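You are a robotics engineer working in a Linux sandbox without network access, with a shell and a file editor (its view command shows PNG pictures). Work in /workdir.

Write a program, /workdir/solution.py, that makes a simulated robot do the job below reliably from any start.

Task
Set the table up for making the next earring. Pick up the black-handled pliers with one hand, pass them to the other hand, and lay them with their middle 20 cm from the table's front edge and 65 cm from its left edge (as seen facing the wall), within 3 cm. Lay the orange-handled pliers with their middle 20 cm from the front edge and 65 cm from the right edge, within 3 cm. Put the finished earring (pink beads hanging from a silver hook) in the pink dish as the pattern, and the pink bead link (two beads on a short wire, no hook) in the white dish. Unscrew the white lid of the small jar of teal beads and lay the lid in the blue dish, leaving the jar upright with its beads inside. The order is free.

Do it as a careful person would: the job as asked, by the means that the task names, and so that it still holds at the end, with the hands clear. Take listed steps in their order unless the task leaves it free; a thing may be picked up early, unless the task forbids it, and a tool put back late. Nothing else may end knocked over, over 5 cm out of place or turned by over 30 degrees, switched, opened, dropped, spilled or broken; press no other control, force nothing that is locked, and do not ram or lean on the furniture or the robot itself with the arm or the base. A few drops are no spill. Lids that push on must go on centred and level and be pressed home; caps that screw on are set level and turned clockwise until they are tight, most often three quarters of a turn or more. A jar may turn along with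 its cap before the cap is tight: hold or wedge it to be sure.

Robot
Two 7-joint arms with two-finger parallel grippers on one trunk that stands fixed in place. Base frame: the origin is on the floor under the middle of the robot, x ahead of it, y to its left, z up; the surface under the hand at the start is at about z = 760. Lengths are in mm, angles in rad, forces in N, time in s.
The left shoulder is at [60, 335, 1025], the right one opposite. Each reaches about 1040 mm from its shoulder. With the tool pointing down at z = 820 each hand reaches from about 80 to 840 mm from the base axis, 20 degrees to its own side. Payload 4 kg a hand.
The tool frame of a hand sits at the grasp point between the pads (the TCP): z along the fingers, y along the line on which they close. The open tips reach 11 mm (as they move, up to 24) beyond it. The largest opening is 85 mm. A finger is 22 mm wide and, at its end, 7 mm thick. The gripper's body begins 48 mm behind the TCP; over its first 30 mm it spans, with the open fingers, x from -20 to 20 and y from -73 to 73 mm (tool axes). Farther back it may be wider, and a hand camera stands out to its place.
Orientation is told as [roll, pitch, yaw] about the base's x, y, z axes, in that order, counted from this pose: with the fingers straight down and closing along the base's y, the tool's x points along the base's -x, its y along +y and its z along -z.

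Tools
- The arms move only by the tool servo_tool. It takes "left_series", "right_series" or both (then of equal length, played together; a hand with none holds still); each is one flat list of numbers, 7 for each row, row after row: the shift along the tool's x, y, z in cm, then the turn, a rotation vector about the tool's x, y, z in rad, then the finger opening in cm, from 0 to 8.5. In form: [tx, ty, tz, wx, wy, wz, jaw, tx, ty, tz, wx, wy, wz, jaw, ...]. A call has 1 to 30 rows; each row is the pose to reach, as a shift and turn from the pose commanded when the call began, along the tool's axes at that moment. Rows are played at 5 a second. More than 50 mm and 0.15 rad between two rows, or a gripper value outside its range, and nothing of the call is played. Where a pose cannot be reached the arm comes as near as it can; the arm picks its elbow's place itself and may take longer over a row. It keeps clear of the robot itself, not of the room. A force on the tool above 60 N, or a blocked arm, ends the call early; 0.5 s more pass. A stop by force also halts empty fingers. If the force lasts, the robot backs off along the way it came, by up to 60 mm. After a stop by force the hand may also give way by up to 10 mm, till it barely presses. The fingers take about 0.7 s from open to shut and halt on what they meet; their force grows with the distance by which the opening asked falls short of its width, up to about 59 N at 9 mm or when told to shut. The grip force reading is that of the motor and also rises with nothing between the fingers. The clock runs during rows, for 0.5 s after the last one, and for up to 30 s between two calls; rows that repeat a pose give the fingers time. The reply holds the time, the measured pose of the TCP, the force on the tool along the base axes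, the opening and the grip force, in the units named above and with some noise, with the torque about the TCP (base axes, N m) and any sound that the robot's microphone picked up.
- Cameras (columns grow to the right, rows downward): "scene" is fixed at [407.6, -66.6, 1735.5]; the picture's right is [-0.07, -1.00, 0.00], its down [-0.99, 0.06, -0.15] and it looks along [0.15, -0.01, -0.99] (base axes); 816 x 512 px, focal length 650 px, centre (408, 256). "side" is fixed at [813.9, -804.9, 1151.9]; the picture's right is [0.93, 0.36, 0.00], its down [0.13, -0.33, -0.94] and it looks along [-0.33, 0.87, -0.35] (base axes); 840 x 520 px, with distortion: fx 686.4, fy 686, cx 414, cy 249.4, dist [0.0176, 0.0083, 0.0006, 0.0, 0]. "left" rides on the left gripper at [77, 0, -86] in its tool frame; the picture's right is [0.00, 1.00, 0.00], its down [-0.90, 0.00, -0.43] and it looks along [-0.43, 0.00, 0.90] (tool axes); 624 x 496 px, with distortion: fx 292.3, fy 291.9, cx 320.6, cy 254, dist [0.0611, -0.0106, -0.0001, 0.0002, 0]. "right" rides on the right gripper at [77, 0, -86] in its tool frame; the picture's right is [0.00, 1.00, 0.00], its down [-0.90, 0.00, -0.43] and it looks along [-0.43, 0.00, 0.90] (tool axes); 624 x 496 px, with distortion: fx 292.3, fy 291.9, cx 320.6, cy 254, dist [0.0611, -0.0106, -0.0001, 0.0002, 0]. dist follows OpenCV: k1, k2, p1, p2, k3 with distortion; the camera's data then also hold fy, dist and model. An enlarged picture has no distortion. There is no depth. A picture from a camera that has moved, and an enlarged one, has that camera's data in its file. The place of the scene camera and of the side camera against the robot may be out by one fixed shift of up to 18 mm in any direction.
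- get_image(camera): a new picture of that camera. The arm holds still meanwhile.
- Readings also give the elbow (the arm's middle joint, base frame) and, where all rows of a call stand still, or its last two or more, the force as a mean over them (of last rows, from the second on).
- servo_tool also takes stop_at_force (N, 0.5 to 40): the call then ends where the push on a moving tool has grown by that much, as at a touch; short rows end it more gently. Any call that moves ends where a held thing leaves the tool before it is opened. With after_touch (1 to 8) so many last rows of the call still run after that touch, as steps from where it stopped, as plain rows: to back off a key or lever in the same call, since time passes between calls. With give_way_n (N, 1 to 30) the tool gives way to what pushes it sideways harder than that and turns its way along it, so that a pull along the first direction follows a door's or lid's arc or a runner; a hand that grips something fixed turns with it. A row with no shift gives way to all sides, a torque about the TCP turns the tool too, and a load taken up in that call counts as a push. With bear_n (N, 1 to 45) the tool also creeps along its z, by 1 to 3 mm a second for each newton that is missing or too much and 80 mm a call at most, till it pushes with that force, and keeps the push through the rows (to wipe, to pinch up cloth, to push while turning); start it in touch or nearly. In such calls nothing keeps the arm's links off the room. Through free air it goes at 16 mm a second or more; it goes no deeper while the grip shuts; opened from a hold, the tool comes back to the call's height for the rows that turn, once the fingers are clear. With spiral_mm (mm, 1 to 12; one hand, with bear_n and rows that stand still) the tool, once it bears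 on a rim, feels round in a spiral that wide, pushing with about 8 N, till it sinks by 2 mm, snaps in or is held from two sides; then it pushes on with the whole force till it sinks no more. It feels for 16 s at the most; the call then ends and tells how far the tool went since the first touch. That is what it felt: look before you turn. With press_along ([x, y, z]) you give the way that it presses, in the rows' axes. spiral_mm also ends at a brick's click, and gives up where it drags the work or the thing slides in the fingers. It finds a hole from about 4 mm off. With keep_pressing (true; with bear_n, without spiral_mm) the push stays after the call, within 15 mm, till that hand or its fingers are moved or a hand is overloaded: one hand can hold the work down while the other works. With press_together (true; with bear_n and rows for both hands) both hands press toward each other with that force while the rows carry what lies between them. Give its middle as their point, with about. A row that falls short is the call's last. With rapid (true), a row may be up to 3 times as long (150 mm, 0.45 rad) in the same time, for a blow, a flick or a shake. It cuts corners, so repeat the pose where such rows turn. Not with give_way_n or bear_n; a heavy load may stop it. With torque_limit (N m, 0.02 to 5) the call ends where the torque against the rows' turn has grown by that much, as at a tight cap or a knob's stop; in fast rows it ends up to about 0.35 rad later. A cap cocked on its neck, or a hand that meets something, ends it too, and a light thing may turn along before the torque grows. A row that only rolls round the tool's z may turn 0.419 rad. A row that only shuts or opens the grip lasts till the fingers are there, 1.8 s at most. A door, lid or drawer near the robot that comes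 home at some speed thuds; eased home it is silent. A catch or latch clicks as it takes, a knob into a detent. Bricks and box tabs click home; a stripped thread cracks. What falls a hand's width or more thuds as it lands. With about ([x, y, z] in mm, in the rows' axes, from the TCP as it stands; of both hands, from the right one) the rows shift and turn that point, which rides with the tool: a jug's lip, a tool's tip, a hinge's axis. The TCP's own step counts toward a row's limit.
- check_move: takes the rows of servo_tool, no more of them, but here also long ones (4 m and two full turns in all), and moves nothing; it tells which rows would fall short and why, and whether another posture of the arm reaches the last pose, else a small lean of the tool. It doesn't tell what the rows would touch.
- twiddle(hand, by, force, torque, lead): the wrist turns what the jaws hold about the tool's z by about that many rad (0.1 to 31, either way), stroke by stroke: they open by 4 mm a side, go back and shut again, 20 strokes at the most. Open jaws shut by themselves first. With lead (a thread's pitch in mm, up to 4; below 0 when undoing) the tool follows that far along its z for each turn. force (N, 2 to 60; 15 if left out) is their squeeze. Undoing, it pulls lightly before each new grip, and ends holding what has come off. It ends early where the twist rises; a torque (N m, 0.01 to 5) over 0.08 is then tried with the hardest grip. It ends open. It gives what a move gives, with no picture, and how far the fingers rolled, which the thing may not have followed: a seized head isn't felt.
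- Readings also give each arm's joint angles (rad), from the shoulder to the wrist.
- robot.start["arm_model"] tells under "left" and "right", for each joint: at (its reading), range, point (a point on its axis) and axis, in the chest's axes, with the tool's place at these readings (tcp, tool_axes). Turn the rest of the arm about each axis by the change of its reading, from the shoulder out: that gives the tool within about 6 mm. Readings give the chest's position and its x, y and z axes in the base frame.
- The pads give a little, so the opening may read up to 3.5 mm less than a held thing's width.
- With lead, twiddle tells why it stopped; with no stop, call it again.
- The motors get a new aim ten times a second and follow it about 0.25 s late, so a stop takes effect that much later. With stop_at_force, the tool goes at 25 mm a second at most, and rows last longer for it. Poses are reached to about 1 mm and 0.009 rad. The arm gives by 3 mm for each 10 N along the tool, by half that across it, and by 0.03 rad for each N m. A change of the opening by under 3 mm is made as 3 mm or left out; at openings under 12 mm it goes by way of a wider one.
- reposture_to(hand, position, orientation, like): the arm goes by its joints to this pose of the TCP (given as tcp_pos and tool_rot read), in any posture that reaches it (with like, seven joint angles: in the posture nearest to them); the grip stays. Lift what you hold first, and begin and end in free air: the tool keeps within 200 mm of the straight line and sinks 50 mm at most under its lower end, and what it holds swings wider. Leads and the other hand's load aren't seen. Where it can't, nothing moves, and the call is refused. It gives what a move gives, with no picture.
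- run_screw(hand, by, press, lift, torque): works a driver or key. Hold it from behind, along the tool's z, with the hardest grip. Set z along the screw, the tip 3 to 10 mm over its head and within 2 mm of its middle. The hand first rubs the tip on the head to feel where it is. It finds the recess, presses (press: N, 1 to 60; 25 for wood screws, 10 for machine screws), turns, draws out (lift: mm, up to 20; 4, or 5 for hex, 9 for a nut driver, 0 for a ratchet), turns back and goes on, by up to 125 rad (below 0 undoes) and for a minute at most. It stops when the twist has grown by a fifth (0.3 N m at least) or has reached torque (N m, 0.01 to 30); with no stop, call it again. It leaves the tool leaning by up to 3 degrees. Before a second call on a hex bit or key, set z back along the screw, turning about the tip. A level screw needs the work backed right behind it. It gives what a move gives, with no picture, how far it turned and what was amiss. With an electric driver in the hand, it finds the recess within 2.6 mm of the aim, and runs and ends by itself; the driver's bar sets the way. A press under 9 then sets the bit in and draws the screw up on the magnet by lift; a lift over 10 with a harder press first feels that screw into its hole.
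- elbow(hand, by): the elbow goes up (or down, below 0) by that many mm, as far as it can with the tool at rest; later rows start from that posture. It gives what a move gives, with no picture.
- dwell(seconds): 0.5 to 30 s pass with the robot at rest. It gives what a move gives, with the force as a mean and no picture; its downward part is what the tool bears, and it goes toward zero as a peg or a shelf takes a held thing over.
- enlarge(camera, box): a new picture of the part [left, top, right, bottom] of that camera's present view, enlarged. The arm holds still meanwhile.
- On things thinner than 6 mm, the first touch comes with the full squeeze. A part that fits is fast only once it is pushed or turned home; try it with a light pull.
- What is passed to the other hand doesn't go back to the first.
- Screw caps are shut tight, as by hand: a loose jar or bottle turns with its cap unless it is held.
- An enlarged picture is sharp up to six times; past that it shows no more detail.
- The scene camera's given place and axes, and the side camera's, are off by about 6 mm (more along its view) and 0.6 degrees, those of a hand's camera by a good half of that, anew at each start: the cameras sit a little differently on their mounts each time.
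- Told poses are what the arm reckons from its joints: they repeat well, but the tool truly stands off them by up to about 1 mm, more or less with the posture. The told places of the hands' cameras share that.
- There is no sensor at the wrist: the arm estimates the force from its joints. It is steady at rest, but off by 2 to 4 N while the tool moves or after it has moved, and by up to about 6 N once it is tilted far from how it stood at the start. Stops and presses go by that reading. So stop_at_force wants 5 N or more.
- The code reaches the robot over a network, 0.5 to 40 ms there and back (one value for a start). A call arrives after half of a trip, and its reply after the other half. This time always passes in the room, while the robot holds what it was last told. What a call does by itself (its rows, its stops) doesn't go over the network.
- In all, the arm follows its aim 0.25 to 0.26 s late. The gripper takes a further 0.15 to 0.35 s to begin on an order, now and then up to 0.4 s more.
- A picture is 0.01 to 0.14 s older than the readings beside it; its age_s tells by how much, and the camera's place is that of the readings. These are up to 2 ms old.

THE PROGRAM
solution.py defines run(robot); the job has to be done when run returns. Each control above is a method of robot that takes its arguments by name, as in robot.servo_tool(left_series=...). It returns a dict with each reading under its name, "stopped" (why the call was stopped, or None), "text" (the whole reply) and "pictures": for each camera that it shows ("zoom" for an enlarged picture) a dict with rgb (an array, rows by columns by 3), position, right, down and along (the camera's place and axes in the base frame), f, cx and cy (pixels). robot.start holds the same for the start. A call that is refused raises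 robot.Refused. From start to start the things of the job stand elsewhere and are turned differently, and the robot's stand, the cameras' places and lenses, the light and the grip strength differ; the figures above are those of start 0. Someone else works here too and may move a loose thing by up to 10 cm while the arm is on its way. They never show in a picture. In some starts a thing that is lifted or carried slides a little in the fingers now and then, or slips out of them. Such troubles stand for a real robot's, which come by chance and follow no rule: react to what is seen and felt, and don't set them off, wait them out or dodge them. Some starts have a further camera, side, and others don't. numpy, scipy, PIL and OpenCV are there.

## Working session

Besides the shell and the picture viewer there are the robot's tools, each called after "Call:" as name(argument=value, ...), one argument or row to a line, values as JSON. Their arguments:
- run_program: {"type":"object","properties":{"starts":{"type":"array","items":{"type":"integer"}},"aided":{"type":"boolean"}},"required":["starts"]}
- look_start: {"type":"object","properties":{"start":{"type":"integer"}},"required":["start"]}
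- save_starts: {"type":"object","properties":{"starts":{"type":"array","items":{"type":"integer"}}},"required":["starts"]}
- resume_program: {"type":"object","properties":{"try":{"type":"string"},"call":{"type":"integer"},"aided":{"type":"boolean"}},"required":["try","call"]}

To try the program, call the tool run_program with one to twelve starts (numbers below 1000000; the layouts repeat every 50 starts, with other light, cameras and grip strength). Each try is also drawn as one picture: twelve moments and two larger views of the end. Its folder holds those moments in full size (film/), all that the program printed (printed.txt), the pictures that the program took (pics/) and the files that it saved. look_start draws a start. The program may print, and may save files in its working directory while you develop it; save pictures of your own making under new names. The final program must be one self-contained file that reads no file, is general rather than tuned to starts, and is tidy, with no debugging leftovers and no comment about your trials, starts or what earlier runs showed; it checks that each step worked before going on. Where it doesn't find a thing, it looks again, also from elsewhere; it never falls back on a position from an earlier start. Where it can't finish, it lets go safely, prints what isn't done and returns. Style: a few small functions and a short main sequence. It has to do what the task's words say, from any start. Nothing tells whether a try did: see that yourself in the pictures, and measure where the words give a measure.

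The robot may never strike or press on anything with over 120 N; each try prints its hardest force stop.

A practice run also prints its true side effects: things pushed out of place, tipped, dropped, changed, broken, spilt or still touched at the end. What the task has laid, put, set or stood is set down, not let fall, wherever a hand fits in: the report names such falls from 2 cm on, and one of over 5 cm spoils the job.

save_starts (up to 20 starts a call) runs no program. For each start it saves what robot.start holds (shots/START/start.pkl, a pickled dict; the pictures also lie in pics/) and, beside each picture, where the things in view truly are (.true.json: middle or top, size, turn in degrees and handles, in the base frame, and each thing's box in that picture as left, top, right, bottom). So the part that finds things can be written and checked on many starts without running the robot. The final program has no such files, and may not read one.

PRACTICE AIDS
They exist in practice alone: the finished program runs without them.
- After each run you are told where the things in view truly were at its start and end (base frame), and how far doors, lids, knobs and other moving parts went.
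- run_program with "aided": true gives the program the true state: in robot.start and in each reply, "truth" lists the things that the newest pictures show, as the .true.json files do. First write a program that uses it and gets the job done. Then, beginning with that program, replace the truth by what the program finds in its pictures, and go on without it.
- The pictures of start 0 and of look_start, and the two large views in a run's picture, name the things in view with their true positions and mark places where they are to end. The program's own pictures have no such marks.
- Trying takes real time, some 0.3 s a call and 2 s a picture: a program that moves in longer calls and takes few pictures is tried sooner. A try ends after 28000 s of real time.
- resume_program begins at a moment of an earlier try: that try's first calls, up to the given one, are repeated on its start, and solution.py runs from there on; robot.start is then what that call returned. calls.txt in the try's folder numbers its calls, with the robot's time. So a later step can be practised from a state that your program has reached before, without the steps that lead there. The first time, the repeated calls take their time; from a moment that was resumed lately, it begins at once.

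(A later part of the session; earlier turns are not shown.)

```bash
cd /workdir/dev; ls; wc -l p*.py; cat p1_motion.py
```

```text
allpics.py
base.py
brief.sh
build.py
crop.py
e1.py
e2.py
e3.py
ed.py
env.py
exp1.py
exp2.py
gather.py
kin_test.py
last_good.py
lay.py
layouts.pkl
lg.sh
p1_motion.py
p2_vision.py
p3_find.py
p4_bench.py
p5_handle.py
p6_steps.py
pv.py
t1.py
t10.py
t11.py
t12.py
t13.py
t14.py
t15.py
t16.py
t17.py
t18.py
t19.py
t2.py
t20.py
t21.py
t22.py
t3.py
t4.py
t5.py
t6.py
t7.py
t8.py
t9.py
util.py
  292 p1_motion.py
   97 p2_vision.py
  218 p3_find.py
  263 p4_bench.py
  199 p5_handle.py
  327 p6_steps.py
   16 pv.py
 1412 total
"""Sets the table up for the next earring. Lengths in mm, angles in rad, base frame."""
import itertools
from collections import Counter, namedtuple

import cv2
import numpy as np
from scipy import ndimage
from scipy.optimize import least_squares, minimize
from scipy.spatial.transform import Rotation

TABLE = 760.0
UP = np.array([0.0, 0.0, 1.0])
UPPER_ARM, FOREARM, WRIST_TO_TCP, TRUNK_CLEARANCE = 420.8, 314.3, 309.5, 150.0
JOINT_LIMITS = np.array([3.05, 2.2, 3.05, 2.53, 3.05, 2.04, 3.05])
FINGERS_DOWN = np.diag([1.0, -1.0, -1.0])
OPEN = 85.0
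PAD_CORNER = 4.0
# The wall cabinet overhangs the table from this far behind the front edge, at this height.
CABINET_FRONT, CABINET_BOTTOM = 638.0, 215.0


ONLY = []  #DEV
KEPT = [0]  #DEV
np.set_printoptions(suppress=True, precision=2, linewidth=200)  #DEV
def log(*a):  #DEV
    print(*a, file=open('log.txt', 'a'))  #DEV
def keep(p):  #DEV
    import pickle  #DEV
    KEPT[0] += 1; log('pic', KEPT[0])  #DEV
    q = dict(p, rgb=cv2.imencode('.png', p['rgb'])[1])  #DEV
    if 'free' in q: q['free'] = cv2.imencode('.png', q['free'])[1]  #DEV
    pickle.dump(q, open('p%03d.pkl' % KEPT[0], 'wb'))  #DEV


class Trouble(Exception):
    """A step went wrong in a way that a fresh look and another try may mend."""


# ---------------------------------------------------------------- geometry

def unit(angle):
    return np.array([np.cos(angle), np.sin(angle)])


def bearing(v):
    return np.arctan2(v[1], v[0])


def wrap(angle):
    return (angle + np.pi) % (2 * np.pi) - np.pi


def placed(points, xy, yaw):
    """Points of a thing's own plane, with the thing at `xy` and turned by `yaw`."""
    return xy + np.asarray(points, float) @ np.array([unit(yaw), unit(yaw + np.pi / 2)])


def along(corners, count):
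    """Evenly spaced points on a polyline."""
    corners = np.asarray(corners, float)
    run = np.r_[0, np.cumsum(np.linalg.norm(np.diff(corners, axis=0), axis=1))]
    return np.stack([np.interp(np.linspace(0, run[-1], count), run, c) for c in corners.T], 1)


def above(xy, height):
    """The points at this height over the table."""
    xy = np.asarray(xy, float)[..., :2]
    return np.concatenate([xy, np.broadcast_to(TABLE + height, xy.shape[:-1])[..., None]], -1)


def attitude(heading, tilt, roll=0.0):
    """Tool axes with the camera's side facing `heading` and the fingers leaning that way by `tilt`."""
    return Rotation.from_euler("ZYX", [heading, -tilt, roll]).as_matrix() @ FINGERS_DOWN


def angles_of(axes):
    return Rotation.from_matrix(axes @ FINGERS_DOWN).as_euler("ZYX") * [1, -1, 1]


def alike(pose, other):
    return np.linalg.norm(pose[0] - other[0]) < 30 and np.abs(pose[1] - other[1]).max() < 0.3


def tip_reach(opening):
    """How far the fingertips stand beyond the TCP."""
    return np.sqrt(57.15 ** 2 - (opening / 2 - 5.6) ** 2) - 32.85


def hand_boxes(opening):
    """The hand as boxes (x, y, z ranges) in the tool frame, from the fingertips back."""
    tip, half = tip_reach(opening), opening / 2
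    finger = [[(-11, 11), (half, half + 7), (tip - 38, tip)],
              [(-8, 8), (half + 7, half + 14), (tip - 38, tip - 6)],
              [(-14, 14), (half + 2, half + 31), (tip - 58, tip - 38)],
              [(-19.5, 19.5), (half, half + 13), (tip - 60, tip - 41)],
              [(-19.5, 19.5), (0, half + 8), (-84, tip - 60)],
              [(-10, 10), (half + 8, 62 + half / 4), (-95, tip - 56)]]
    mirrored = [[x, (-y[1], -y[0]), z] for x, y, z in finger]
    body = [[(-32, 32), (-42, 42), (-103, -63)], [(-54, 38), (-38, 38), (-230, -85)],
            [(38, 99), (-15, 15), (-125, -84)], [(38, 81), (-47, 47), (-166, -140)]]
    return np.array(finger + mirrored + body, float)


def box_points(boxes, count):
    return np.array([list(itertools.product(*np.linspace(b[:, 0], b[:, 1], count, axis=1))) for b in boxes])


# ---------------------------------------------------------------- arms

WRIST = [(-48, 48), (-48, 48), (-360, -230)]
BULK = box_points(np.r_[hand_boxes(OPEN)[-4:], [WRIST]], 3).reshape(-1, 3)


class Arm:
    def __init__(self, robot, name, readings):
        self.robot, self.name, self.readings = robot, name, readings
        self.side = 1 if name == "left" else -1
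        self.shoulder = np.array([60.0, 335.0 * self.side, 1025.0])
        self.signs = np.array([-self.side, 1, self.side, 1, self.side, 1, self.side])
        self.jaw = OPEN
        self.mount = np.zeros(4)
        self.load = None
        self.barred = []
        self.cabinet = np.inf

    def read(self, what):
        return np.array(self.readings[f"{self.name}_{what}"])

    @property
    def position(self):
        return self.read("tcp_pos")

    @property
    def axes(self):
        return Rotation.from_euler("xyz", self.read("tool_rot")).as_matrix() @ np.diag([-1.0, 1.0, -1.0])

    @property
    def pose(self):
        return self.position, self.axes

    def outward(self, point):
        return bearing(point[:2] - self.shoulder[:2])

    def ducked(self, position, axes):
        """The pose, drawn back as far as it takes to keep the hand clear of the wall cabinet."""
        x, _, z = (position + BULK @ axes.T).T
        over = np.max(x - self.cabinet - 2 * np.maximum(TABLE + CABINET_BOTTOM - z, 0), initial=0)
        return position - [over, 0, 0], axes

    def raised(self, position, axes):
        return self.ducked(above(position, max(position[2] - TABLE, 200)), axes)

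    def posture(self, position, axes):
        """Joint angles for this pose with the elbow up and far from the limits, and the room left."""
        wrist = position - WRIST_TO_TCP * axes[:, 2]
        span = np.linalg.norm(wrist - self.shoulder)
        barred = any(alike((position, axes), pose) for pose in self.barred)
        if barred or wrist[0] < TRUNK_CLEARANCE or not 330 < span < UPPER_ARM + FOREARM - 8:
            return None, -1.0
        line = (wrist - self.shoulder) / span
        out = np.cross(UP, line) / np.hypot(*line[:2])
        foot = (span ** 2 + UPPER_ARM ** 2 - FOREARM ** 2) / (2 * span)
        options = []
        for swivel in (0.3, 0.7, -0.1):
            off = np.cos(swivel) * np.cross(line, out) + np.sin(swivel) * self.side * out
            elbow = foot * line + np.sqrt(UPPER_ARM ** 2 - foot ** 2) * off
            upper, fore, hinge = elbow / UPPER_ARM, (span * line - elbow) / FOREARM, np.cross(off, line)
            frames = [np.stack([np.cross(hinge, z), hinge, z], 1) for z in (upper, fore)]
            first, last = Rotation.from_matrix([frames[0], frames[1].T @ axes * [-1, -1, 1]]).as_euler("ZYZ")
            for hand in (last, wrap(last * [1, -1, 1] + [np.pi, 0, np.pi])):
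                options.append(np.r_[first, np.arccos(upper @ fore), hand])
        room = [min(np.min(JOINT_LIMITS - np.abs(q)), 0.6) - 0.01 * k for k, q in enumerate(options)]
        return options[int(np.argmax(room))] * self.signs, max(room)

    def pose_at(self, joints):
        joints = joints * self.signs
        upper = Rotation.from_euler("ZYZ", joints[:3])
        fore = upper * Rotation.from_euler("Y", joints[3])
        hand = fore * Rotation.from_euler("ZYZ", joints[4:])
        reach = upper.apply(UPPER_ARM * UP) + fore.apply(FOREARM * UP) + hand.apply(WRIST_TO_TCP * UP)
        return self.shoulder + reach, hand.as_matrix() * [-1, -1, 1]

    def rows(self, poses):
        """servo_tool's rows for (position, axes, opening) triples."""
        here, axes = self.position, self.axes
        rows, turn = [], np.zeros(3)
        for p, a, jaw in poses:
            short = Rotation.from_matrix(axes.T @ a).as_rotvec()
            long = short * (1 - 2 * np.pi / max(np.linalg.norm(short), 1e-9))
            turn = min(short, long, key=lambda v: np.linalg.norm(v - turn))
            rows += [*(axes.T @ (p - here) / 10), *turn, jaw / 10]
        return {f"{self.name}_series": [float(v) for v in rows]}

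    def line(self, position, axes, step, winding=0, start=None):
        """Poses on the straight way to this one, at most `step` apart."""
        origin, first = (start or self.pose)[0], angles_of((start or self.pose)[1])
        turn = wrap(angles_of(axes) - first)
        turn[0] -= 2 * np.pi * winding * np.sign(turn[0])
        count = int(max(np.linalg.norm(position - origin) / step, np.linalg.norm(turn) / 0.13)) + 1
        for count in (count, 2 * count, 4 * count):
            poses = [(*self.ducked(origin + t * (position - origin), attitude(*(first + t * turn))), self.jaw)
                     for t in np.arange(1, count + 1) / count]
            if np.linalg.norm(np.diff([origin] + [pose[0] for pose in poses], axis=0), axis=1).max() < 46:
                break
        return poses

    def sweep(self, position, axes):
        """Poses on the way that the joints would take, high over the table; it unwinds a twisted wrist."""
        high = self.raised(position, axes)
        here, there = self.read("joint angles"), self.posture(*high)[0]
        if there is None:
            return self.line(position, axes, 40.0)
        poses, error = [self.pose], self.position - self.pose_at(here)[0]
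        for t in np.linspace(0, 1, 300):
            p, a = self.pose_at(here + t * (there - here))
            p, a = self.ducked(np.maximum(p + (1 - t) * error, [-np.inf, -np.inf, TABLE + 170]), a)
            if t == 1 or np.linalg.norm(p - poses[-1][0]) > 30 or np.linalg.norm(a - poses[-1][1]) > 0.14:
                poses.append((p, a, self.jaw))
        return poses[1:] + self.line(position, axes, 40.0, start=high)

    def play(self, poses, **options):
        """Moves through the poses; tells whether a touch that was asked for ended the move."""
        for k in range(0, len(poses), 22):
            reply = self.robot.servo_tool(**self.rows(poses[k:k + 22]), **options)
            self.readings.update(reply)
            log('  %6.1f' % reply['clock'], self.name, self.position.round(1), (self.position - poses[k:k + 22][-1][0]).round(1), np.degrees(angles_of(self.axes)).round(), 'F', self.read('ft_force'), 'T', self.read('torque'), 'jaw', self.read('opening'), self.read('grip_force'), self.read('joint angles')[4:], reply['stopped'] or '', reply.get('sound', ''))  #DEV
            if reply["stopped"] and "as much as was asked" in reply["stopped"]:
                return True
            if reply["stopped"]:
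                raise Trouble(reply["stopped"])
        return False

    def move(self, position, axes=None, step=30.0, **options):
        poses = self.line(position, self.axes if axes is None else axes, step)
        touched = self.play(poses + poses[-1:], **options)
        if not touched and np.linalg.norm(self.position - poses[-1][0]) > 8:
            self.barred.append(poses[-1][:2])
            raise Trouble("the hand fell short")
        return touched

    def grip(self, opening):
        self.jaw = opening
        self.play([(self.position, self.axes, opening)] * 3)

    def holds(self, width):
        return self.read("grip_force") > 8 and max(width - 5, 5) < self.read("opening") < width + min(width / 2, 6)

    def in_reach(self, poses):
        text = self.robot.check_move(**self.rows(poses))["text"]
        if "fall short" in text: log('check', self.name, text)  #DEV
        return "fall short" not in text

    def follow(self, poses, sequel):
        """Takes this way if it is open; tells whether the hand got to its end and can go on from there."""
        if not self.in_reach(poses[::-1][::len(poses) // 20 + 1][::-1] + sequel):
            return False
        self.play(poses + poses[-1:])
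        return alike(self.pose, poses[-1]) and (not sequel or self.in_reach(sequel))

    def travel(self, position, axes, then=()):
        """Goes through free air to a pose from which the poses `then` can follow."""
        sequel = [(p, a, self.jaw) for p, a in then]
        middle = (np.array([520.0, 50.0 + 220 * self.side, 990.0]), attitude(0.0, 0.2))
        for attempt in range(3):
            if attempt:
                log('detour', attempt)  #DEV
                self.play(self.line(*self.raised(*self.pose), 40.0))
                if attempt == 2:
                    self.play(self.sweep(*middle))
                if self.follow(self.sweep(position, axes), sequel):
                    return
            if any(self.follow(self.line(position, axes, 40.0, winding), sequel) for winding in (0, 1)):
                return
        self.barred.append((position, axes))
        raise Trouble("a pose is out of reach")

    def lower(self, position, slow_from=6.0, end=-6.0):
        """Goes down till it touches or is at `end`; gives the height reached. Heights count from `position`."""
        if self.position[2] > position[2] + 45:
            self.play(self.line(position + 40 * UP, self.axes, 30.0))
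        quick = self.line(position + slow_from * UP, self.axes, 4.5)
        slow = [(position + height * UP, self.axes, self.jaw) for height in np.arange(slow_from - 1.3, end, -1.3)]
        self.play(quick + slow, stop_at_force=6)
        return self.position[2] - position[2]

    def rise(self, by):
        poses = self.line(self.position + by * UP, self.axes, 30.0)
        self.play(poses + poses[-1:])

    def solids(self):
        boxes = hand_boxes(self.read("opening")) + [-1.0, 1.0]
        return list(self.position + box_points(boxes, 4) @ self.axes.T)
```

```bash
cd /workdir/dev; cat p4_bench.py; cat p6_steps.py
```

```text
# ---------------------------------------------------------------- the table and what is on it

CARRY = 85.0
CAMERA, SIGHT = np.array([77.0, 0.0, -86.0]), np.array([-0.174, 0.0, 0.985])
# Places to search, from the table's left and front edges: a grid, then a wider one between its points.
SEARCH = [*itertools.product((640, 860, 420, 1080), (180, 390, 600)),
          *itertools.product((1190, 970, 750, 530, 310), (490, 280))]


def sight_pose(point, axes):
    """The pose at carrying height from which the hand's camera sees the point just past the fingers."""
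    ray, camera = axes @ SIGHT, axes @ CAMERA
    return point + ray * (CARRY + 25 + camera[2]) / ray[2] - camera, axes


def disc(radius):
    return cv2.getStructuringElement(cv2.MORPH_ELLIPSE, (2 * radius + 1,) * 2)


class Ground:
    """A map, in cells of 1 mm, of how high the things seen by the hands' cameras may be."""
    ORIGIN = np.array([-400, -1400])

    def __init__(self):
        self.heights = np.zeros((2000, 2800), np.uint8)

    def patch(self, centre, radius):
        x, y = np.rint(centre[:2]).astype(int) - self.ORIGIN
        return self.heights[x - radius:x + radius + 1, y - radius:y + radius + 1]

    def note(self, picture, centre, rounds):
        view = View(picture, np.rint(centre), 170, 1.0, 3)
        inner = ndimage.binary_erosion(view.valid, iterations=5)
        tone = np.where(view.valid[..., None], view.tone, 0)
        marks = np.abs(tone - blur(tone, 2)).max(2) > 0.07
        coloured = np.uint8(np.ptp(blur(tone, 1), axis=2) > 0.25) & (tone.max(2) > -0.9)
        bulky = cv2.morphologyEx(coloured, cv2.MORPH_OPEN, disc(9))
        heights = np.max([4 * marks, 12 * (coloured | (tone.max(2) < -0.9)), 65 * bulky], 0)
        for xy in rounds:
            heights[view.near(xy, DISH_RADIUS + 6)] = 0
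        self.patch(centre, 170)[inner] = heights[inner]

    def erase(self, points):
        for xy in points:
            self.patch(xy, 6)[:] = 0

    def crowding(self, centre, places):
        """A function that tells how much a set of points near `centre` gets in the way of things."""
        guess = self.patch(centre, 260).astype(np.float32)
        corner = np.rint(centre[:2]) - 260
        xy = corner + np.moveaxis(np.indices(guess.shape), 0, -1)
        sure = np.minimum(guess, 20)
        for name, seen in places.items():
            r = np.linalg.norm(xy - seen.xy, axis=-1)
            if name in DISHES:
                sure[r < 41] = np.interp(r[r < 41], [25, 38], [DISH_FLOOR, DISH_HEIGHT])
            elif name == "jar":
                sure[r < 24] = JAR_HEIGHT
        layers = np.stack([cv2.dilate(image, disc(margin)) for image, margin in
                           ((sure, 1), (sure, 4), (sure, 10), (guess, 6))], -1)

        def cost(points):
            points = points[points[:, 2] < TABLE + 70]
            x, y = np.clip(np.rint(points[:, :2] - corner).astype(int), 0, 520).T
            depth = (layers[x, y] - np.maximum(points[:, 2:] - TABLE, 0)).max(0, initial=0)
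            return np.minimum(depth / 8, 1) @ [3.0, 0.8, 0.2, 0.3]
        return cost


class Bench:
    """The robot at its table, and where the things were last seen."""

    def __init__(self, robot):
        readings = dict(robot.start)
        self.robot = robot
        self.arms = [Arm(robot, name, readings) for name in ("left", "right")]
        self.ground = Ground()
        self.corners, self.places, self.history, self.stock = {}, {}, {}, {}
        self.blocked, self.fruitless, self.searches = [], Counter(), 2

    def other(self, arm):
        return self.arms[arm is self.arms[0]]

    def table_point(self, from_front, from_side, side):
        """The point this far from the front edge and from the left (1) or right (-1) edge."""
        inward = bearing(self.corners[-side] - self.corners[side])
        return self.corners[side] + from_side * unit(inward) + from_front * unit(inward + side * np.pi / 2)

    def withdraw(self, arm):
        """Frees an empty hand from whatever is between its fingers and lifts it."""
        if arm.load is None and arm.read("grip_force") > 3:
            arm.grip(min(arm.read("opening") + 14, OPEN))
        if arm.position[2] < TABLE + CARRY + 10:
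            arm.rise(TABLE + CARRY + 25 - arm.position[2])

    def park(self, arm):
        position = np.array([430.0, 50 + 520 * arm.side, 1040])
        if np.linalg.norm(arm.position - position) > 20:
            self.withdraw(arm)
            arm.jaw = arm.jaw if arm.load else OPEN
            arm.travel(position, attitude(1.2 * arm.side, 0.44))

    def bring(self, arm, pose, then=()):
        """Makes way for this arm and brings it to a pose over the table."""
        self.park(self.other(arm))
        self.withdraw(arm)
        arm.jaw = arm.jaw if arm.load else OPEN
        arm.travel(*pose, then=then)

    def picture(self, arm, enlarged=None):
        """What the hand's camera sees, or the part `enlarged` of that; the hands are masked out."""
        if enlarged is None:
            picture = self.robot.get_image(camera=arm.name)["pictures"][arm.name]
        else:
            picture = self.robot.enlarge(camera=arm.name, box=[int(b) for b in enlarged])["pictures"]["zoom"]
        picture = remount(picture, arm.mount)
        solids = arm.solids()[:13] + self.other(arm).solids() + carried_solids(arm)
        picture = dict(picture, free=uncovered(picture, solids))
        keep(picture)  #DEV
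        return picture

    def close_up(self, arm, picture, point, size):
        """An enlarged picture of `size` round a point of the hand's present picture."""
        half = size * picture["f"] / ((point - picture["position"]) @ picture["along"]) * np.array([0.63, 0.5])
        centre = np.clip(project(picture, point), half, picture["rgb"].shape[1::-1] - half)
        return self.picture(arm, [*(centre - half), *(centre + half)])

    def glance(self, arm, xy):
        """Takes a picture and notes the dishes and the clutter round `xy`."""
        picture = self.picture(arm)
        dishes = [(name, seen) for name, seen in find_dishes(picture, xy, 190) if name in DISHES]
        self.places.update(dishes[::-1])
        self.ground.note(picture, xy, [seen.xy for _, seen in dishes])
        log('glance', arm.name, xy.round(), [(n, s.xy.round(1).tolist(), round(float(s.score), 2)) for n, s in dishes])  #DEV
        return picture

    def look_pose(self, arm, xy, least_tilt, aside):
        """A pose to look from; toward the back, where tall things stand, the hand leans in from the front."""
        if xy[0] > self.corners[1][0] + 520:
            least_tilt, aside = max(least_tilt, 0.55), 0.0
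        options = itertools.product((0, 0.6, -0.6, 1.2, -1.2, 1.8, -1.8), (0.35, 0.55, 0.75, 0.95, 1.1))
        for turn, tilt in sorted(options, key=lambda option: 0.2 * abs(option[0] - aside) + option[1]):
            pose = arm.ducked(*sight_pose(above(xy, 0), attitude(arm.outward(xy) + turn, tilt)))
            if tilt >= least_tilt and arm.posture(*pose)[1] > 0.12:
                return pose
        return None

    def look(self, xy, arms=None, least_tilt=0.0, aside=0.0):
        """Brings the handiest camera over a place, if need be turned `aside`; gives its arm."""
        def effort(arm):
            return np.linalg.norm(arm.shoulder[:2] - xy) - 150 * (arm.position[2] < 1020)

        for arm in sorted(arms or self.arms, key=effort):
            pose = self.look_pose(arm, xy, least_tilt, aside)
            if pose:
                self.bring(arm, pose)
                return arm
        return None

    def spot(self, arm, name, xy):
        """The thing, if the hand's camera shows it from where it is."""
        picture = self.glance(arm, xy)
        found = recognise(name, picture, xy, 190)
        if name in BEADS:
            specks = [s for s in found if s.score > 0.085 or s.score > 0.04 and np.linalg.norm(s.xy - xy) < 12]
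            found = self.tell_beads(arm, picture, name, sorted(specks, key=lambda s: np.linalg.norm(s.xy - xy)))
        elif name == "jar":
            # Glare on the glass can hide the beads, so it also counts where an earlier view put the jar.
            found = [seen for seen in found if shows_teal(picture, seen.xy)
                     or name in self.places and np.linalg.norm(seen.xy - self.places[name].xy) < 30]
        log('spot', name, [(s.xy.round(1).tolist(), round(np.degrees(s.yaw)), round(float(s.score), 2)) for s in found])  #DEV
        if found:
            self.places[name] = found[0]
        return found[0] if found else None

    def tell_beads(self, arm, picture, name, specks):
        """Enlarges the specks till one is the thing; once the other pair of beads is sorted, any pair left is."""
        filled = [self.places[dish].xy for other, dish in BEADS.items()
                  if other != name and other in self.history and dish in self.places]
        for speck in [s for s in specks if all(np.linalg.norm(s.xy - xy) > DISH_RADIUS for xy in filled)][:4]:
            pairs = bead_pairs(self.close_up(arm, picture, above(speck.xy, 3), 76), speck.xy)
            pairs = {name if filled else kind: seen for kind, seen in pairs
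                     if all(np.linalg.norm(seen.xy - xy) > DISH_RADIUS for xy in filled)}
            self.places.update(pairs)
            if name in pairs:
                return [pairs[name]]
        return []

    def overview(self, names):
        """Where the fixed camera suggests these things are, with the empty hands out of its way."""
        for arm in self.arms:
            if arm.load is None:
                self.park(arm)
        picture = self.robot.get_image(camera="scene")["pictures"]["scene"]
        keep(picture)  #DEV
        return {name: recognise(name, picture, self.table_point(380, 750, 1), 560) for name in names}

    def leads(self, name):
        """Places to look for a thing: where it was, where the fixed camera suggests, then all over."""
        if name in self.places:
            yield self.places[name].xy
        if self.fruitless[name] < self.searches:
            for seen in self.overview([name])[name][:4]:
                yield seen.xy
            for from_side, from_front in SEARCH:
                yield self.table_point(from_front, from_side, 1)

    def find(self, name, arms=None):
        """Looks at the thing from close by, in each new search from another side; gives the arm that is over it."""
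        for xy in self.leads(name):
            for _ in range(3):
                arm = self.look(xy, arms, 0.75 * (name == "jar"), aside=(0, 0.6, -0.6)[self.fruitless[name] % 3])
                seen = arm and self.spot(arm, name, xy)
                if not seen:
                    break
                if np.linalg.norm(seen.xy - xy) < 60:
                    return arm
                xy = seen.xy
        self.places.pop(name, None)
        self.fruitless[name] += 1
        raise Trouble(f"the {name} was not found")


def calibrate(bench, arm, corner):
    """Checks the hand's camera against its fingertips, seen before bare table; gives a picture of the corner."""
    axes = attitude(arm.side * np.pi / 2, 0.44)
    for from_front, from_side in ((135, 70), (135, 150), (160, 230), (135, 70)):
        arm.travel(above(corner + [from_front, -from_side * arm.side], 235) - axes @ CAMERA, axes)
        picture, opening = bench.picture(arm), float(arm.read("opening"))
        tips = {side: bench.close_up(arm, picture, arm.position + arm.axes @ [0, side * opening / 2, 11], 34)
                for side in (-1, 1)}
        mount = fit_mount(tips, arm.position, arm.axes, opening)
        log('mount', mount)  #DEV
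        if np.all(np.abs(mount) < [10, 10, 20, 0.025]):
            arm.mount = mount
            break
    return remount(picture, arm.mount)


def take_stock(bench, names):
    stock = {name: found[0] for name, found in bench.overview(names).items() if found}
    log('stock', {n: s.xy.round().tolist() for n, s in stock.items()})  #DEV
    return stock


def survey(bench):
    """Measures the table's front corners with the hands' cameras, and takes stock of the things."""
    for arm in bench.arms:
        bench.park(arm)
    for arm in bench.arms:
        arm.mount = np.zeros(4)
        rough = table_corner(bench.picture(arm), np.array([300.0, 50 + 750 * arm.side]), arm.side, 220)
        if rough is None:
            raise Trouble("the table's corner was not found")
        exact = table_corner(calibrate(bench, arm, rough), rough, arm.side, 40)
        bench.corners[arm.side] = rough if exact is None else exact
        bench.park(arm)
    for arm in bench.arms:
        arm.cabinet = bench.table_point(CABINET_FRONT, 750, 1)[0]
    bench.places.update(take_stock(bench, [*DISHES, *PLIERS, "jar"]))
    return True


# ---------------------------------------------------------------- the steps
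# Each step first looks whether its part of the job stands done and says so; if not, it makes one try.

# The pliers go within SLACK of their goal; a dish nearer to it than DISH_CLEARANCE is slid, by LEEWAY at most.
SLACK, DISH_CLEARANCE, LEEWAY = 22.0, 65.0, 44.0
DISH_HOLD = Hold((-11, 0, 8), 0, 0.2, 20.0, 20.0)


def contents(bench, dish):
    """The pairs of beads that lie in the dish, by their kind; in doubt, a pair is of the kind that belongs there."""
    arm = bench.find(dish)
    xy = bench.places[dish].xy
    picture = bench.close_up(arm, bench.picture(arm), above(xy, DISH_FLOOR), 90)
    pairs = bead_pairs(picture, xy, least_hook=0.3 if dish == BEADS["earring"] else 0.5)
    log('in dish', [(n, (s.xy - xy).round(1).tolist(), round(float(s.score), 2)) for n, s in pairs])  #DEV
    return {kind: seen for kind, seen in pairs if np.linalg.norm(seen.xy - xy) < 30}


def reaches(arm, xy):
    return any(all(arm.posture(above(xy, height), attitude(arm.outward(xy), tilt))[1] > 0.15 for height in (20, 150))
               for tilt in (0.15, 0.35, 0.75))


def sort_beads(bench, name):
    """Puts the earring or the link in its dish; if the other of the two lies there, that one is moved first."""
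    dish = BEADS[name]
    if name in bench.history:
        pairs = contents(bench, dish)
        if list(pairs) == [name]:
            return True
        del bench.history[name]
        for stray in pairs.keys() - {name}:
            bench.history.pop(stray, None)
            bench.places[stray] = pairs[stray]
            sort_beads(bench, stray)
    if dish not in bench.places:
        bench.find(dish)
    bench.find(name)
    if np.linalg.norm(bench.places[name].xy - bench.places[dish].xy) < 30:
        bench.history[name] = "sorted"
        return True
    costs = {arm: 0 if reaches(arm, bench.places[dish].xy) else 3 for arm in bench.arms}
    arm = pick(bench, name, list(bead_holds(name)), costs)
    if reaches(arm, bench.places[dish].xy):
        set_down(bench, over_dish(bench, arm, dish, DISH_FLOOR, middle=(5 * (name == "earring"), 0)))
        bench.history[name] = "sorted"
    else:
        set_aside(bench, arm)
    return False


def slide_dish(bench, dish, goal):
    """Draws a dish a little away from a goal, with the fingertips inside it; once only, unless it is moved since."""
    xy = bench.places[dish].xy
    left_at, drawn = bench.history.get(dish, (np.inf, 0.0))
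    if np.linalg.norm(xy - left_at) < 20:
        return
    distance = min(DISH_CLEARANCE + 15 - np.linalg.norm(xy - goal), LEEWAY)
    crowding = bench.ground.crowding(xy, {n: s for n, s in bench.places.items() if n != dish})
    rim = above(DISH_RADIUS * unit(YAWS).T, 0)
    way = min((yaw for yaw in YAWS if np.linalg.norm(drawn + distance * unit(yaw)) < LEEWAY + 0.1),
              key=lambda yaw: crowding(rim + [*(xy + distance * unit(yaw)), 0])
              - np.linalg.norm(xy + distance * unit(yaw) - goal) / 10)
    plan = line_up(bench, lambda: [Plan(0, arm, DISH_HOLD, bench.places[dish].xy, yaw, 0.0)
                                   for arm in bench.arms for yaw in (way, way + np.pi)], dish)
    if np.linalg.norm(plan.xy - xy) > 8:
        return
    arm, position, shift = plan.arm, hand_pose(*plan[2:])[0], distance * unit(way)
    bench.history[dish] = (xy, drawn)
    arm.move(position + 30 * UP)
    if not arm.move(position, step=3, stop_at_force=6):
        bench.history[dish] = (xy + shift, drawn + shift)
        arm.move(position + [*(shift + 11 * unit(way)), 0], step=4)
        arm.move(position + [*shift, 0])
    arm.rise(CARRY)
    bench.find(dish)


def make_room(bench, goal):
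    """Looks at the goal, and slides a dish that stands on it just far enough."""
    bench.glance(bench.look(goal), goal)
    for dish in 3 * DISHES:
        if dish in bench.places and np.linalg.norm(bench.places[dish].xy - goal) < DISH_CLEARANCE:
            slide_dish(bench, dish, goal)


def meeting(giver, taker, hold, place):
    """The plan for the taking hand that leaves both arms the most room, with the pliers' middle over `place`."""
    name, given = giver.load

    def room(plan):
        poses = [(giver, hand_pose(given, *plan[3:]))] + [(taker, pose) for pose in approach(plan)]
        return min(arm.posture(*pose)[1] for arm, pose in poses) - 0.1 * abs(wrap(plan.yaw + giver.side * np.pi / 2))

    middle = PLIERS[name].middles[0]
    return max((Plan(0, taker, hold, place - placed(middle, 0, yaw), yaw, CARRY) for yaw in YAWS), key=room)


def hand_over(bench, giver):
    """The other hand takes the pliers by their free handle, in the air; gives that hand's arm."""
    name, given = giver.load
    taker, place = bench.other(giver), bench.table_point(230, 750, 1)
    hold = handle_hold(name, -np.sign(given.corner[1]), 5, False, 0.65, depth=3)._replace(opening=32.0)
    plan = meeting(giver, taker, hold, place)
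    xy, yaw, lift = plan[3:]
    bench.bring(giver, hand_pose(given, xy, yaw, lift))
    sight, hover, work = approach(plan)
    taker.travel(*sight, then=[hover, work])
    seen = fit_pliers(View(bench.picture(taker), place, 110, 0.6, lift + 7), name, xy, yaw)
    log('in hand', (seen.xy - xy).round(1), np.degrees(wrap(seen.yaw - yaw)).round(1), seen.score)  #DEV
    if seen.score < 0.35 or not giver.holds(given.width):
        raise Trouble("the pliers are not where the hand should have them")
    position, axes = hand_pose(hold, seen.xy, seen.yaw, lift)
    taker.jaw = hold.opening
    taker.move(position + 45 * (UP - axes[:, 2]) / 2, axes)
    if taker.move(position, step=4, stop_at_force=6):
        raise Trouble("the second hand met something")
    close_on(taker, hold.width)
    giver.load, taker.load = None, (name, hold)
    bench.history[name] = taker
    giver.grip(given.opening)
    back = giver.position - 70 * giver.axes[:, 2]
    giver.move(back if giver.in_reach([(back, giver.axes, giver.jaw)]) else giver.position + 30 * UP)
    return taker


def lay_pliers(bench, name, side, passing=False):
    goal = bench.table_point(200, 650, side)
    taker = bench.history.get(name)
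    if taker:
        bench.find(name)
        seen = bench.places[name]
        log('pliers off by', miss(name, seen.xy, seen.yaw, goal))  #DEV
        if miss(name, seen.xy, seen.yaw, goal) < SLACK + 3:
            return True
    make_room(bench, goal)
    bench.find(name)
    if passing and not taker:
        holds = [(0, handle_hold(name, handle, index, True, 0.75)) for handle in (1, -1) for index in (11, 12)]
        giver = pick(bench, name, holds, {bench.arms[1]: 0, bench.arms[0]: 1})
        lay(bench, hand_over(bench, giver), goal, SLACK, dearest=4.2)
    else:
        arms = [taker] if passing else bench.arms
        arm = pick(bench, name, list(pliers_holds(name)), {arm: 0.2 * (arm.side != side) for arm in arms})
        bench.history[name] = arm
        lay(bench, arm, goal, SLACK)
    return False


JAR_HOLD = Hold((-5.5, 0, 2), 0, 0.95, 46.0, 66.0)
LID_HOLD = Hold((-2, 0, 3), 0, 0.6, 45.0, 57.0)
STROKE = np.linspace(-0.5, 0.5, 10)


def hold_jar(bench):
    """One hand takes the jar low down, from a side that leaves the other hand room to turn the lid."""
    def turnable(arm, xy, yaw):
        plans = [Plan(0, arm, LID_HOLD, xy, yaw + np.pi + turn, JAR_HEIGHT - LID_HEIGHT) for turn in STROKE[::3]]
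        return min(arm.posture(*pose)[1] for plan in plans for pose in approach(plan)[1:]) > 0.1

    def plans():
        xy = bench.places["jar"].xy
        return [Plan(0 if turnable(bench.other(arm), xy, yaw) else 20, arm, JAR_HOLD, xy, yaw, 0.0)
                for arm in bench.arms for yaw in YAWS]

    plan = line_up(bench, plans, "jar")
    if plan.arm.move(hand_pose(*plan[2:])[0], step=4.5, stop_at_force=6):
        raise Trouble("something is in the way")
    close_on(plan.arm, JAR_HOLD.width)
    return plan


def stroke(xy, heading, lift):
    """The poses of one stroke that turns the lid anticlockwise."""
    return [hand_pose(LID_HOLD, xy, heading + turn, lift) for turn in STROKE]


def held_lid(bench, arm, xy):
    """The middle of the lid on the jar that the other hand holds at `xy`."""
    picture = bench.picture(arm)
    view = View(dict(picture, free=np.ones_like(picture["free"])), xy, 45, grain(picture), JAR_HEIGHT)
    for seen in rings(view, LID_RADIUS, 0.33):
        log('lid', [((seen.xy - xy).round(1), seen.score)])  #DEV
        if np.linalg.norm(seen.xy - xy) < 12:
            return seen.xy
    raise Trouble("the lid is not where it should be")


def unscrew(bench):
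    """Turns the lid stroke by stroke till a light pull lifts it; gives the arm that then has it."""
    held = hold_jar(bench)
    arm, heading, lift = bench.other(held.arm), held.yaw + np.pi, JAR_HEIGHT - LID_HEIGHT
    sight = sight_pose(above(held.xy, lift), attitude(heading, LID_HOLD.tilt))
    arm.travel(*sight, then=stroke(held.xy, heading, lift)[::3])
    xy = held_lid(bench, arm, held.xy)
    position, axes = stroke(xy, heading, lift)[0]
    arm.jaw = LID_HOLD.opening
    arm.move(position + 35 * UP, axes)
    if arm.move(position, step=4, stop_at_force=6):
        raise Trouble("the hand met something over the lid")
    bench.history["jar"] = "loosened"
    for count in range(24):
        poses = stroke(xy, heading, lift + 0.4 * count)
        close_on(arm, LID_HOLD.width)
        offset = arm.position - poses[0][0]
        arm.play([(position + offset, axes, arm.jaw) for position, axes in poses[1:]])
        if not arm.move(arm.position + 14 * UP, step=1.5, stop_at_force=8) and arm.holds(LID_HOLD.width):
            arm.load = ("lid", LID_HOLD)
            arm.move(arm.position + 20 * UP - 30 * arm.axes[:, 2])
            arm.move(*sight)
            return arm
        arm.grip(LID_HOLD.opening)
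        arm.play([(position, axes, arm.jaw) for position, axes in poses[::-1]])
    raise Trouble("the lid does not come off")


def lid_in_dish(bench, arm):
    xy = bench.places["blue dish"].xy
    picture = bench.picture(arm)
    lids = find_lids(picture, xy, 45, DISH_FLOOR + LID_HEIGHT)
    log('lid in dish', [((s.xy - xy).round(1), s.score) for s in lids])  #DEV
    return any(np.linalg.norm(seen.xy - xy) < 20 for seen in lids)


def move_lid(bench):
    """Brings the lid to the blue dish: from the jar, or from the table if it has come to lie there."""
    if "jar" in bench.history:
        if lid_in_dish(bench, bench.find("blue dish")):
            return True
        jar = bench.places["jar"].xy
        if bench.spot(bench.look(jar, least_tilt=0.75), "jar", jar):
            del bench.history["jar"]
    if "jar" in bench.history:
        bench.find("lid")
        holds = [(tilt, Hold((*(-(2 if tilt > 0.5 else 7) * unit(turn)), 0), turn, tilt, 45.0, 57.0))
                 for turn in YAWS for tilt in (0.3, 0.6)]
        arm = pick(bench, "lid", holds, dict.fromkeys(bench.arms, 0))
    else:
        bench.find("blue dish")
        bench.find("jar")
        arm = unscrew(bench)
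    plan = over_dish(bench, arm, "blue dish", DISH_FLOOR + 12)
    arm.lower(hand_pose(*plan[2:])[0])
    release(bench, plan._replace(hold=plan.hold._replace(opening=50.0)))
    return False


STEPS = {
    "put the earring in the pink dish": lambda bench: sort_beads(bench, "earring"),
    "put the bead link in the white dish": lambda bench: sort_beads(bench, "link"),
    "lay the orange pliers": lambda bench: lay_pliers(bench, "orange pliers", -1),
    "pass and lay the black pliers": lambda bench: lay_pliers(bench, "black pliers", 1, passing=True),
    "unscrew the lid and lay it in the blue dish": move_lid}


# ---------------------------------------------------------------- the job

def clear_hands(bench):
    """Sets down whatever is still held and brings both hands out of the way."""
    for arm in sorted(bench.arms, key=lambda arm: -arm.position[2]):
        if arm.load and arm.holds(arm.load[1].width):
            set_aside(bench, arm)
        elif arm.load:
            bench.places[arm.load[0]] = Seen(arm.position[:2], 0.0, 0.0)
        arm.load = None
        bench.park(arm)
    return True


def let_go(bench):
    """The last resort: a load goes straight down till something bears it, and is left there."""
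    for arm in bench.arms:
        if arm.load:
            arm.play(arm.line(above(arm.position, 0), arm.axes, 4.0), stop_at_force=6)
        arm.load = None
        bench.withdraw(arm)


def attempt(bench, step):
    try:
        return step(bench)
    except (Trouble, bench.robot.Refused) as trouble:
        log('TROUBLE', trouble)  #DEV
        print('trouble:', str(trouble)[:60])  #DEV
        return None


def free_hands(bench):
    if not any(attempt(bench, clear_hands) for _ in range(3)):
        attempt(bench, let_go)


def persist(bench, step):
    """Repeats a step till it finds its part done; after a trouble the hands are freed first."""
    for _ in range(7):
        done = attempt(bench, step)
        if done:
            return True
        if done is None:
            free_hands(bench)
    return False


def at_rest(bench):
    """Whether the dishes and the pliers lie as they did when this was last asked."""
    before, bench.stock = bench.stock, take_stock(bench, [*DISHES, *PLIERS])
    return bool(before) and all(
        np.linalg.norm(seen.xy - before[name].xy) < 5 and abs(wrap(seen.yaw - before[name].yaw)) < 0.1
        for name, seen in bench.stock.items() if name in before)


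def run(robot):
    bench, undone = Bench(robot), list(STEPS)
    if persist(bench, survey):
        # Later rounds check that all still stands and mend what doesn't, till nothing moves during one.
        for _ in range(4):
            bench.searches += 1
            undone = [name for name, step in STEPS.items()
                      if (not ONLY or any(word in name for word in ONLY)) and not log('=====', name)  #DEV
                      if not persist(bench, step)]
            if attempt(bench, at_rest):
                break
    free_hands(bench)
    for name in undone:
        print("Not done:", name)
```

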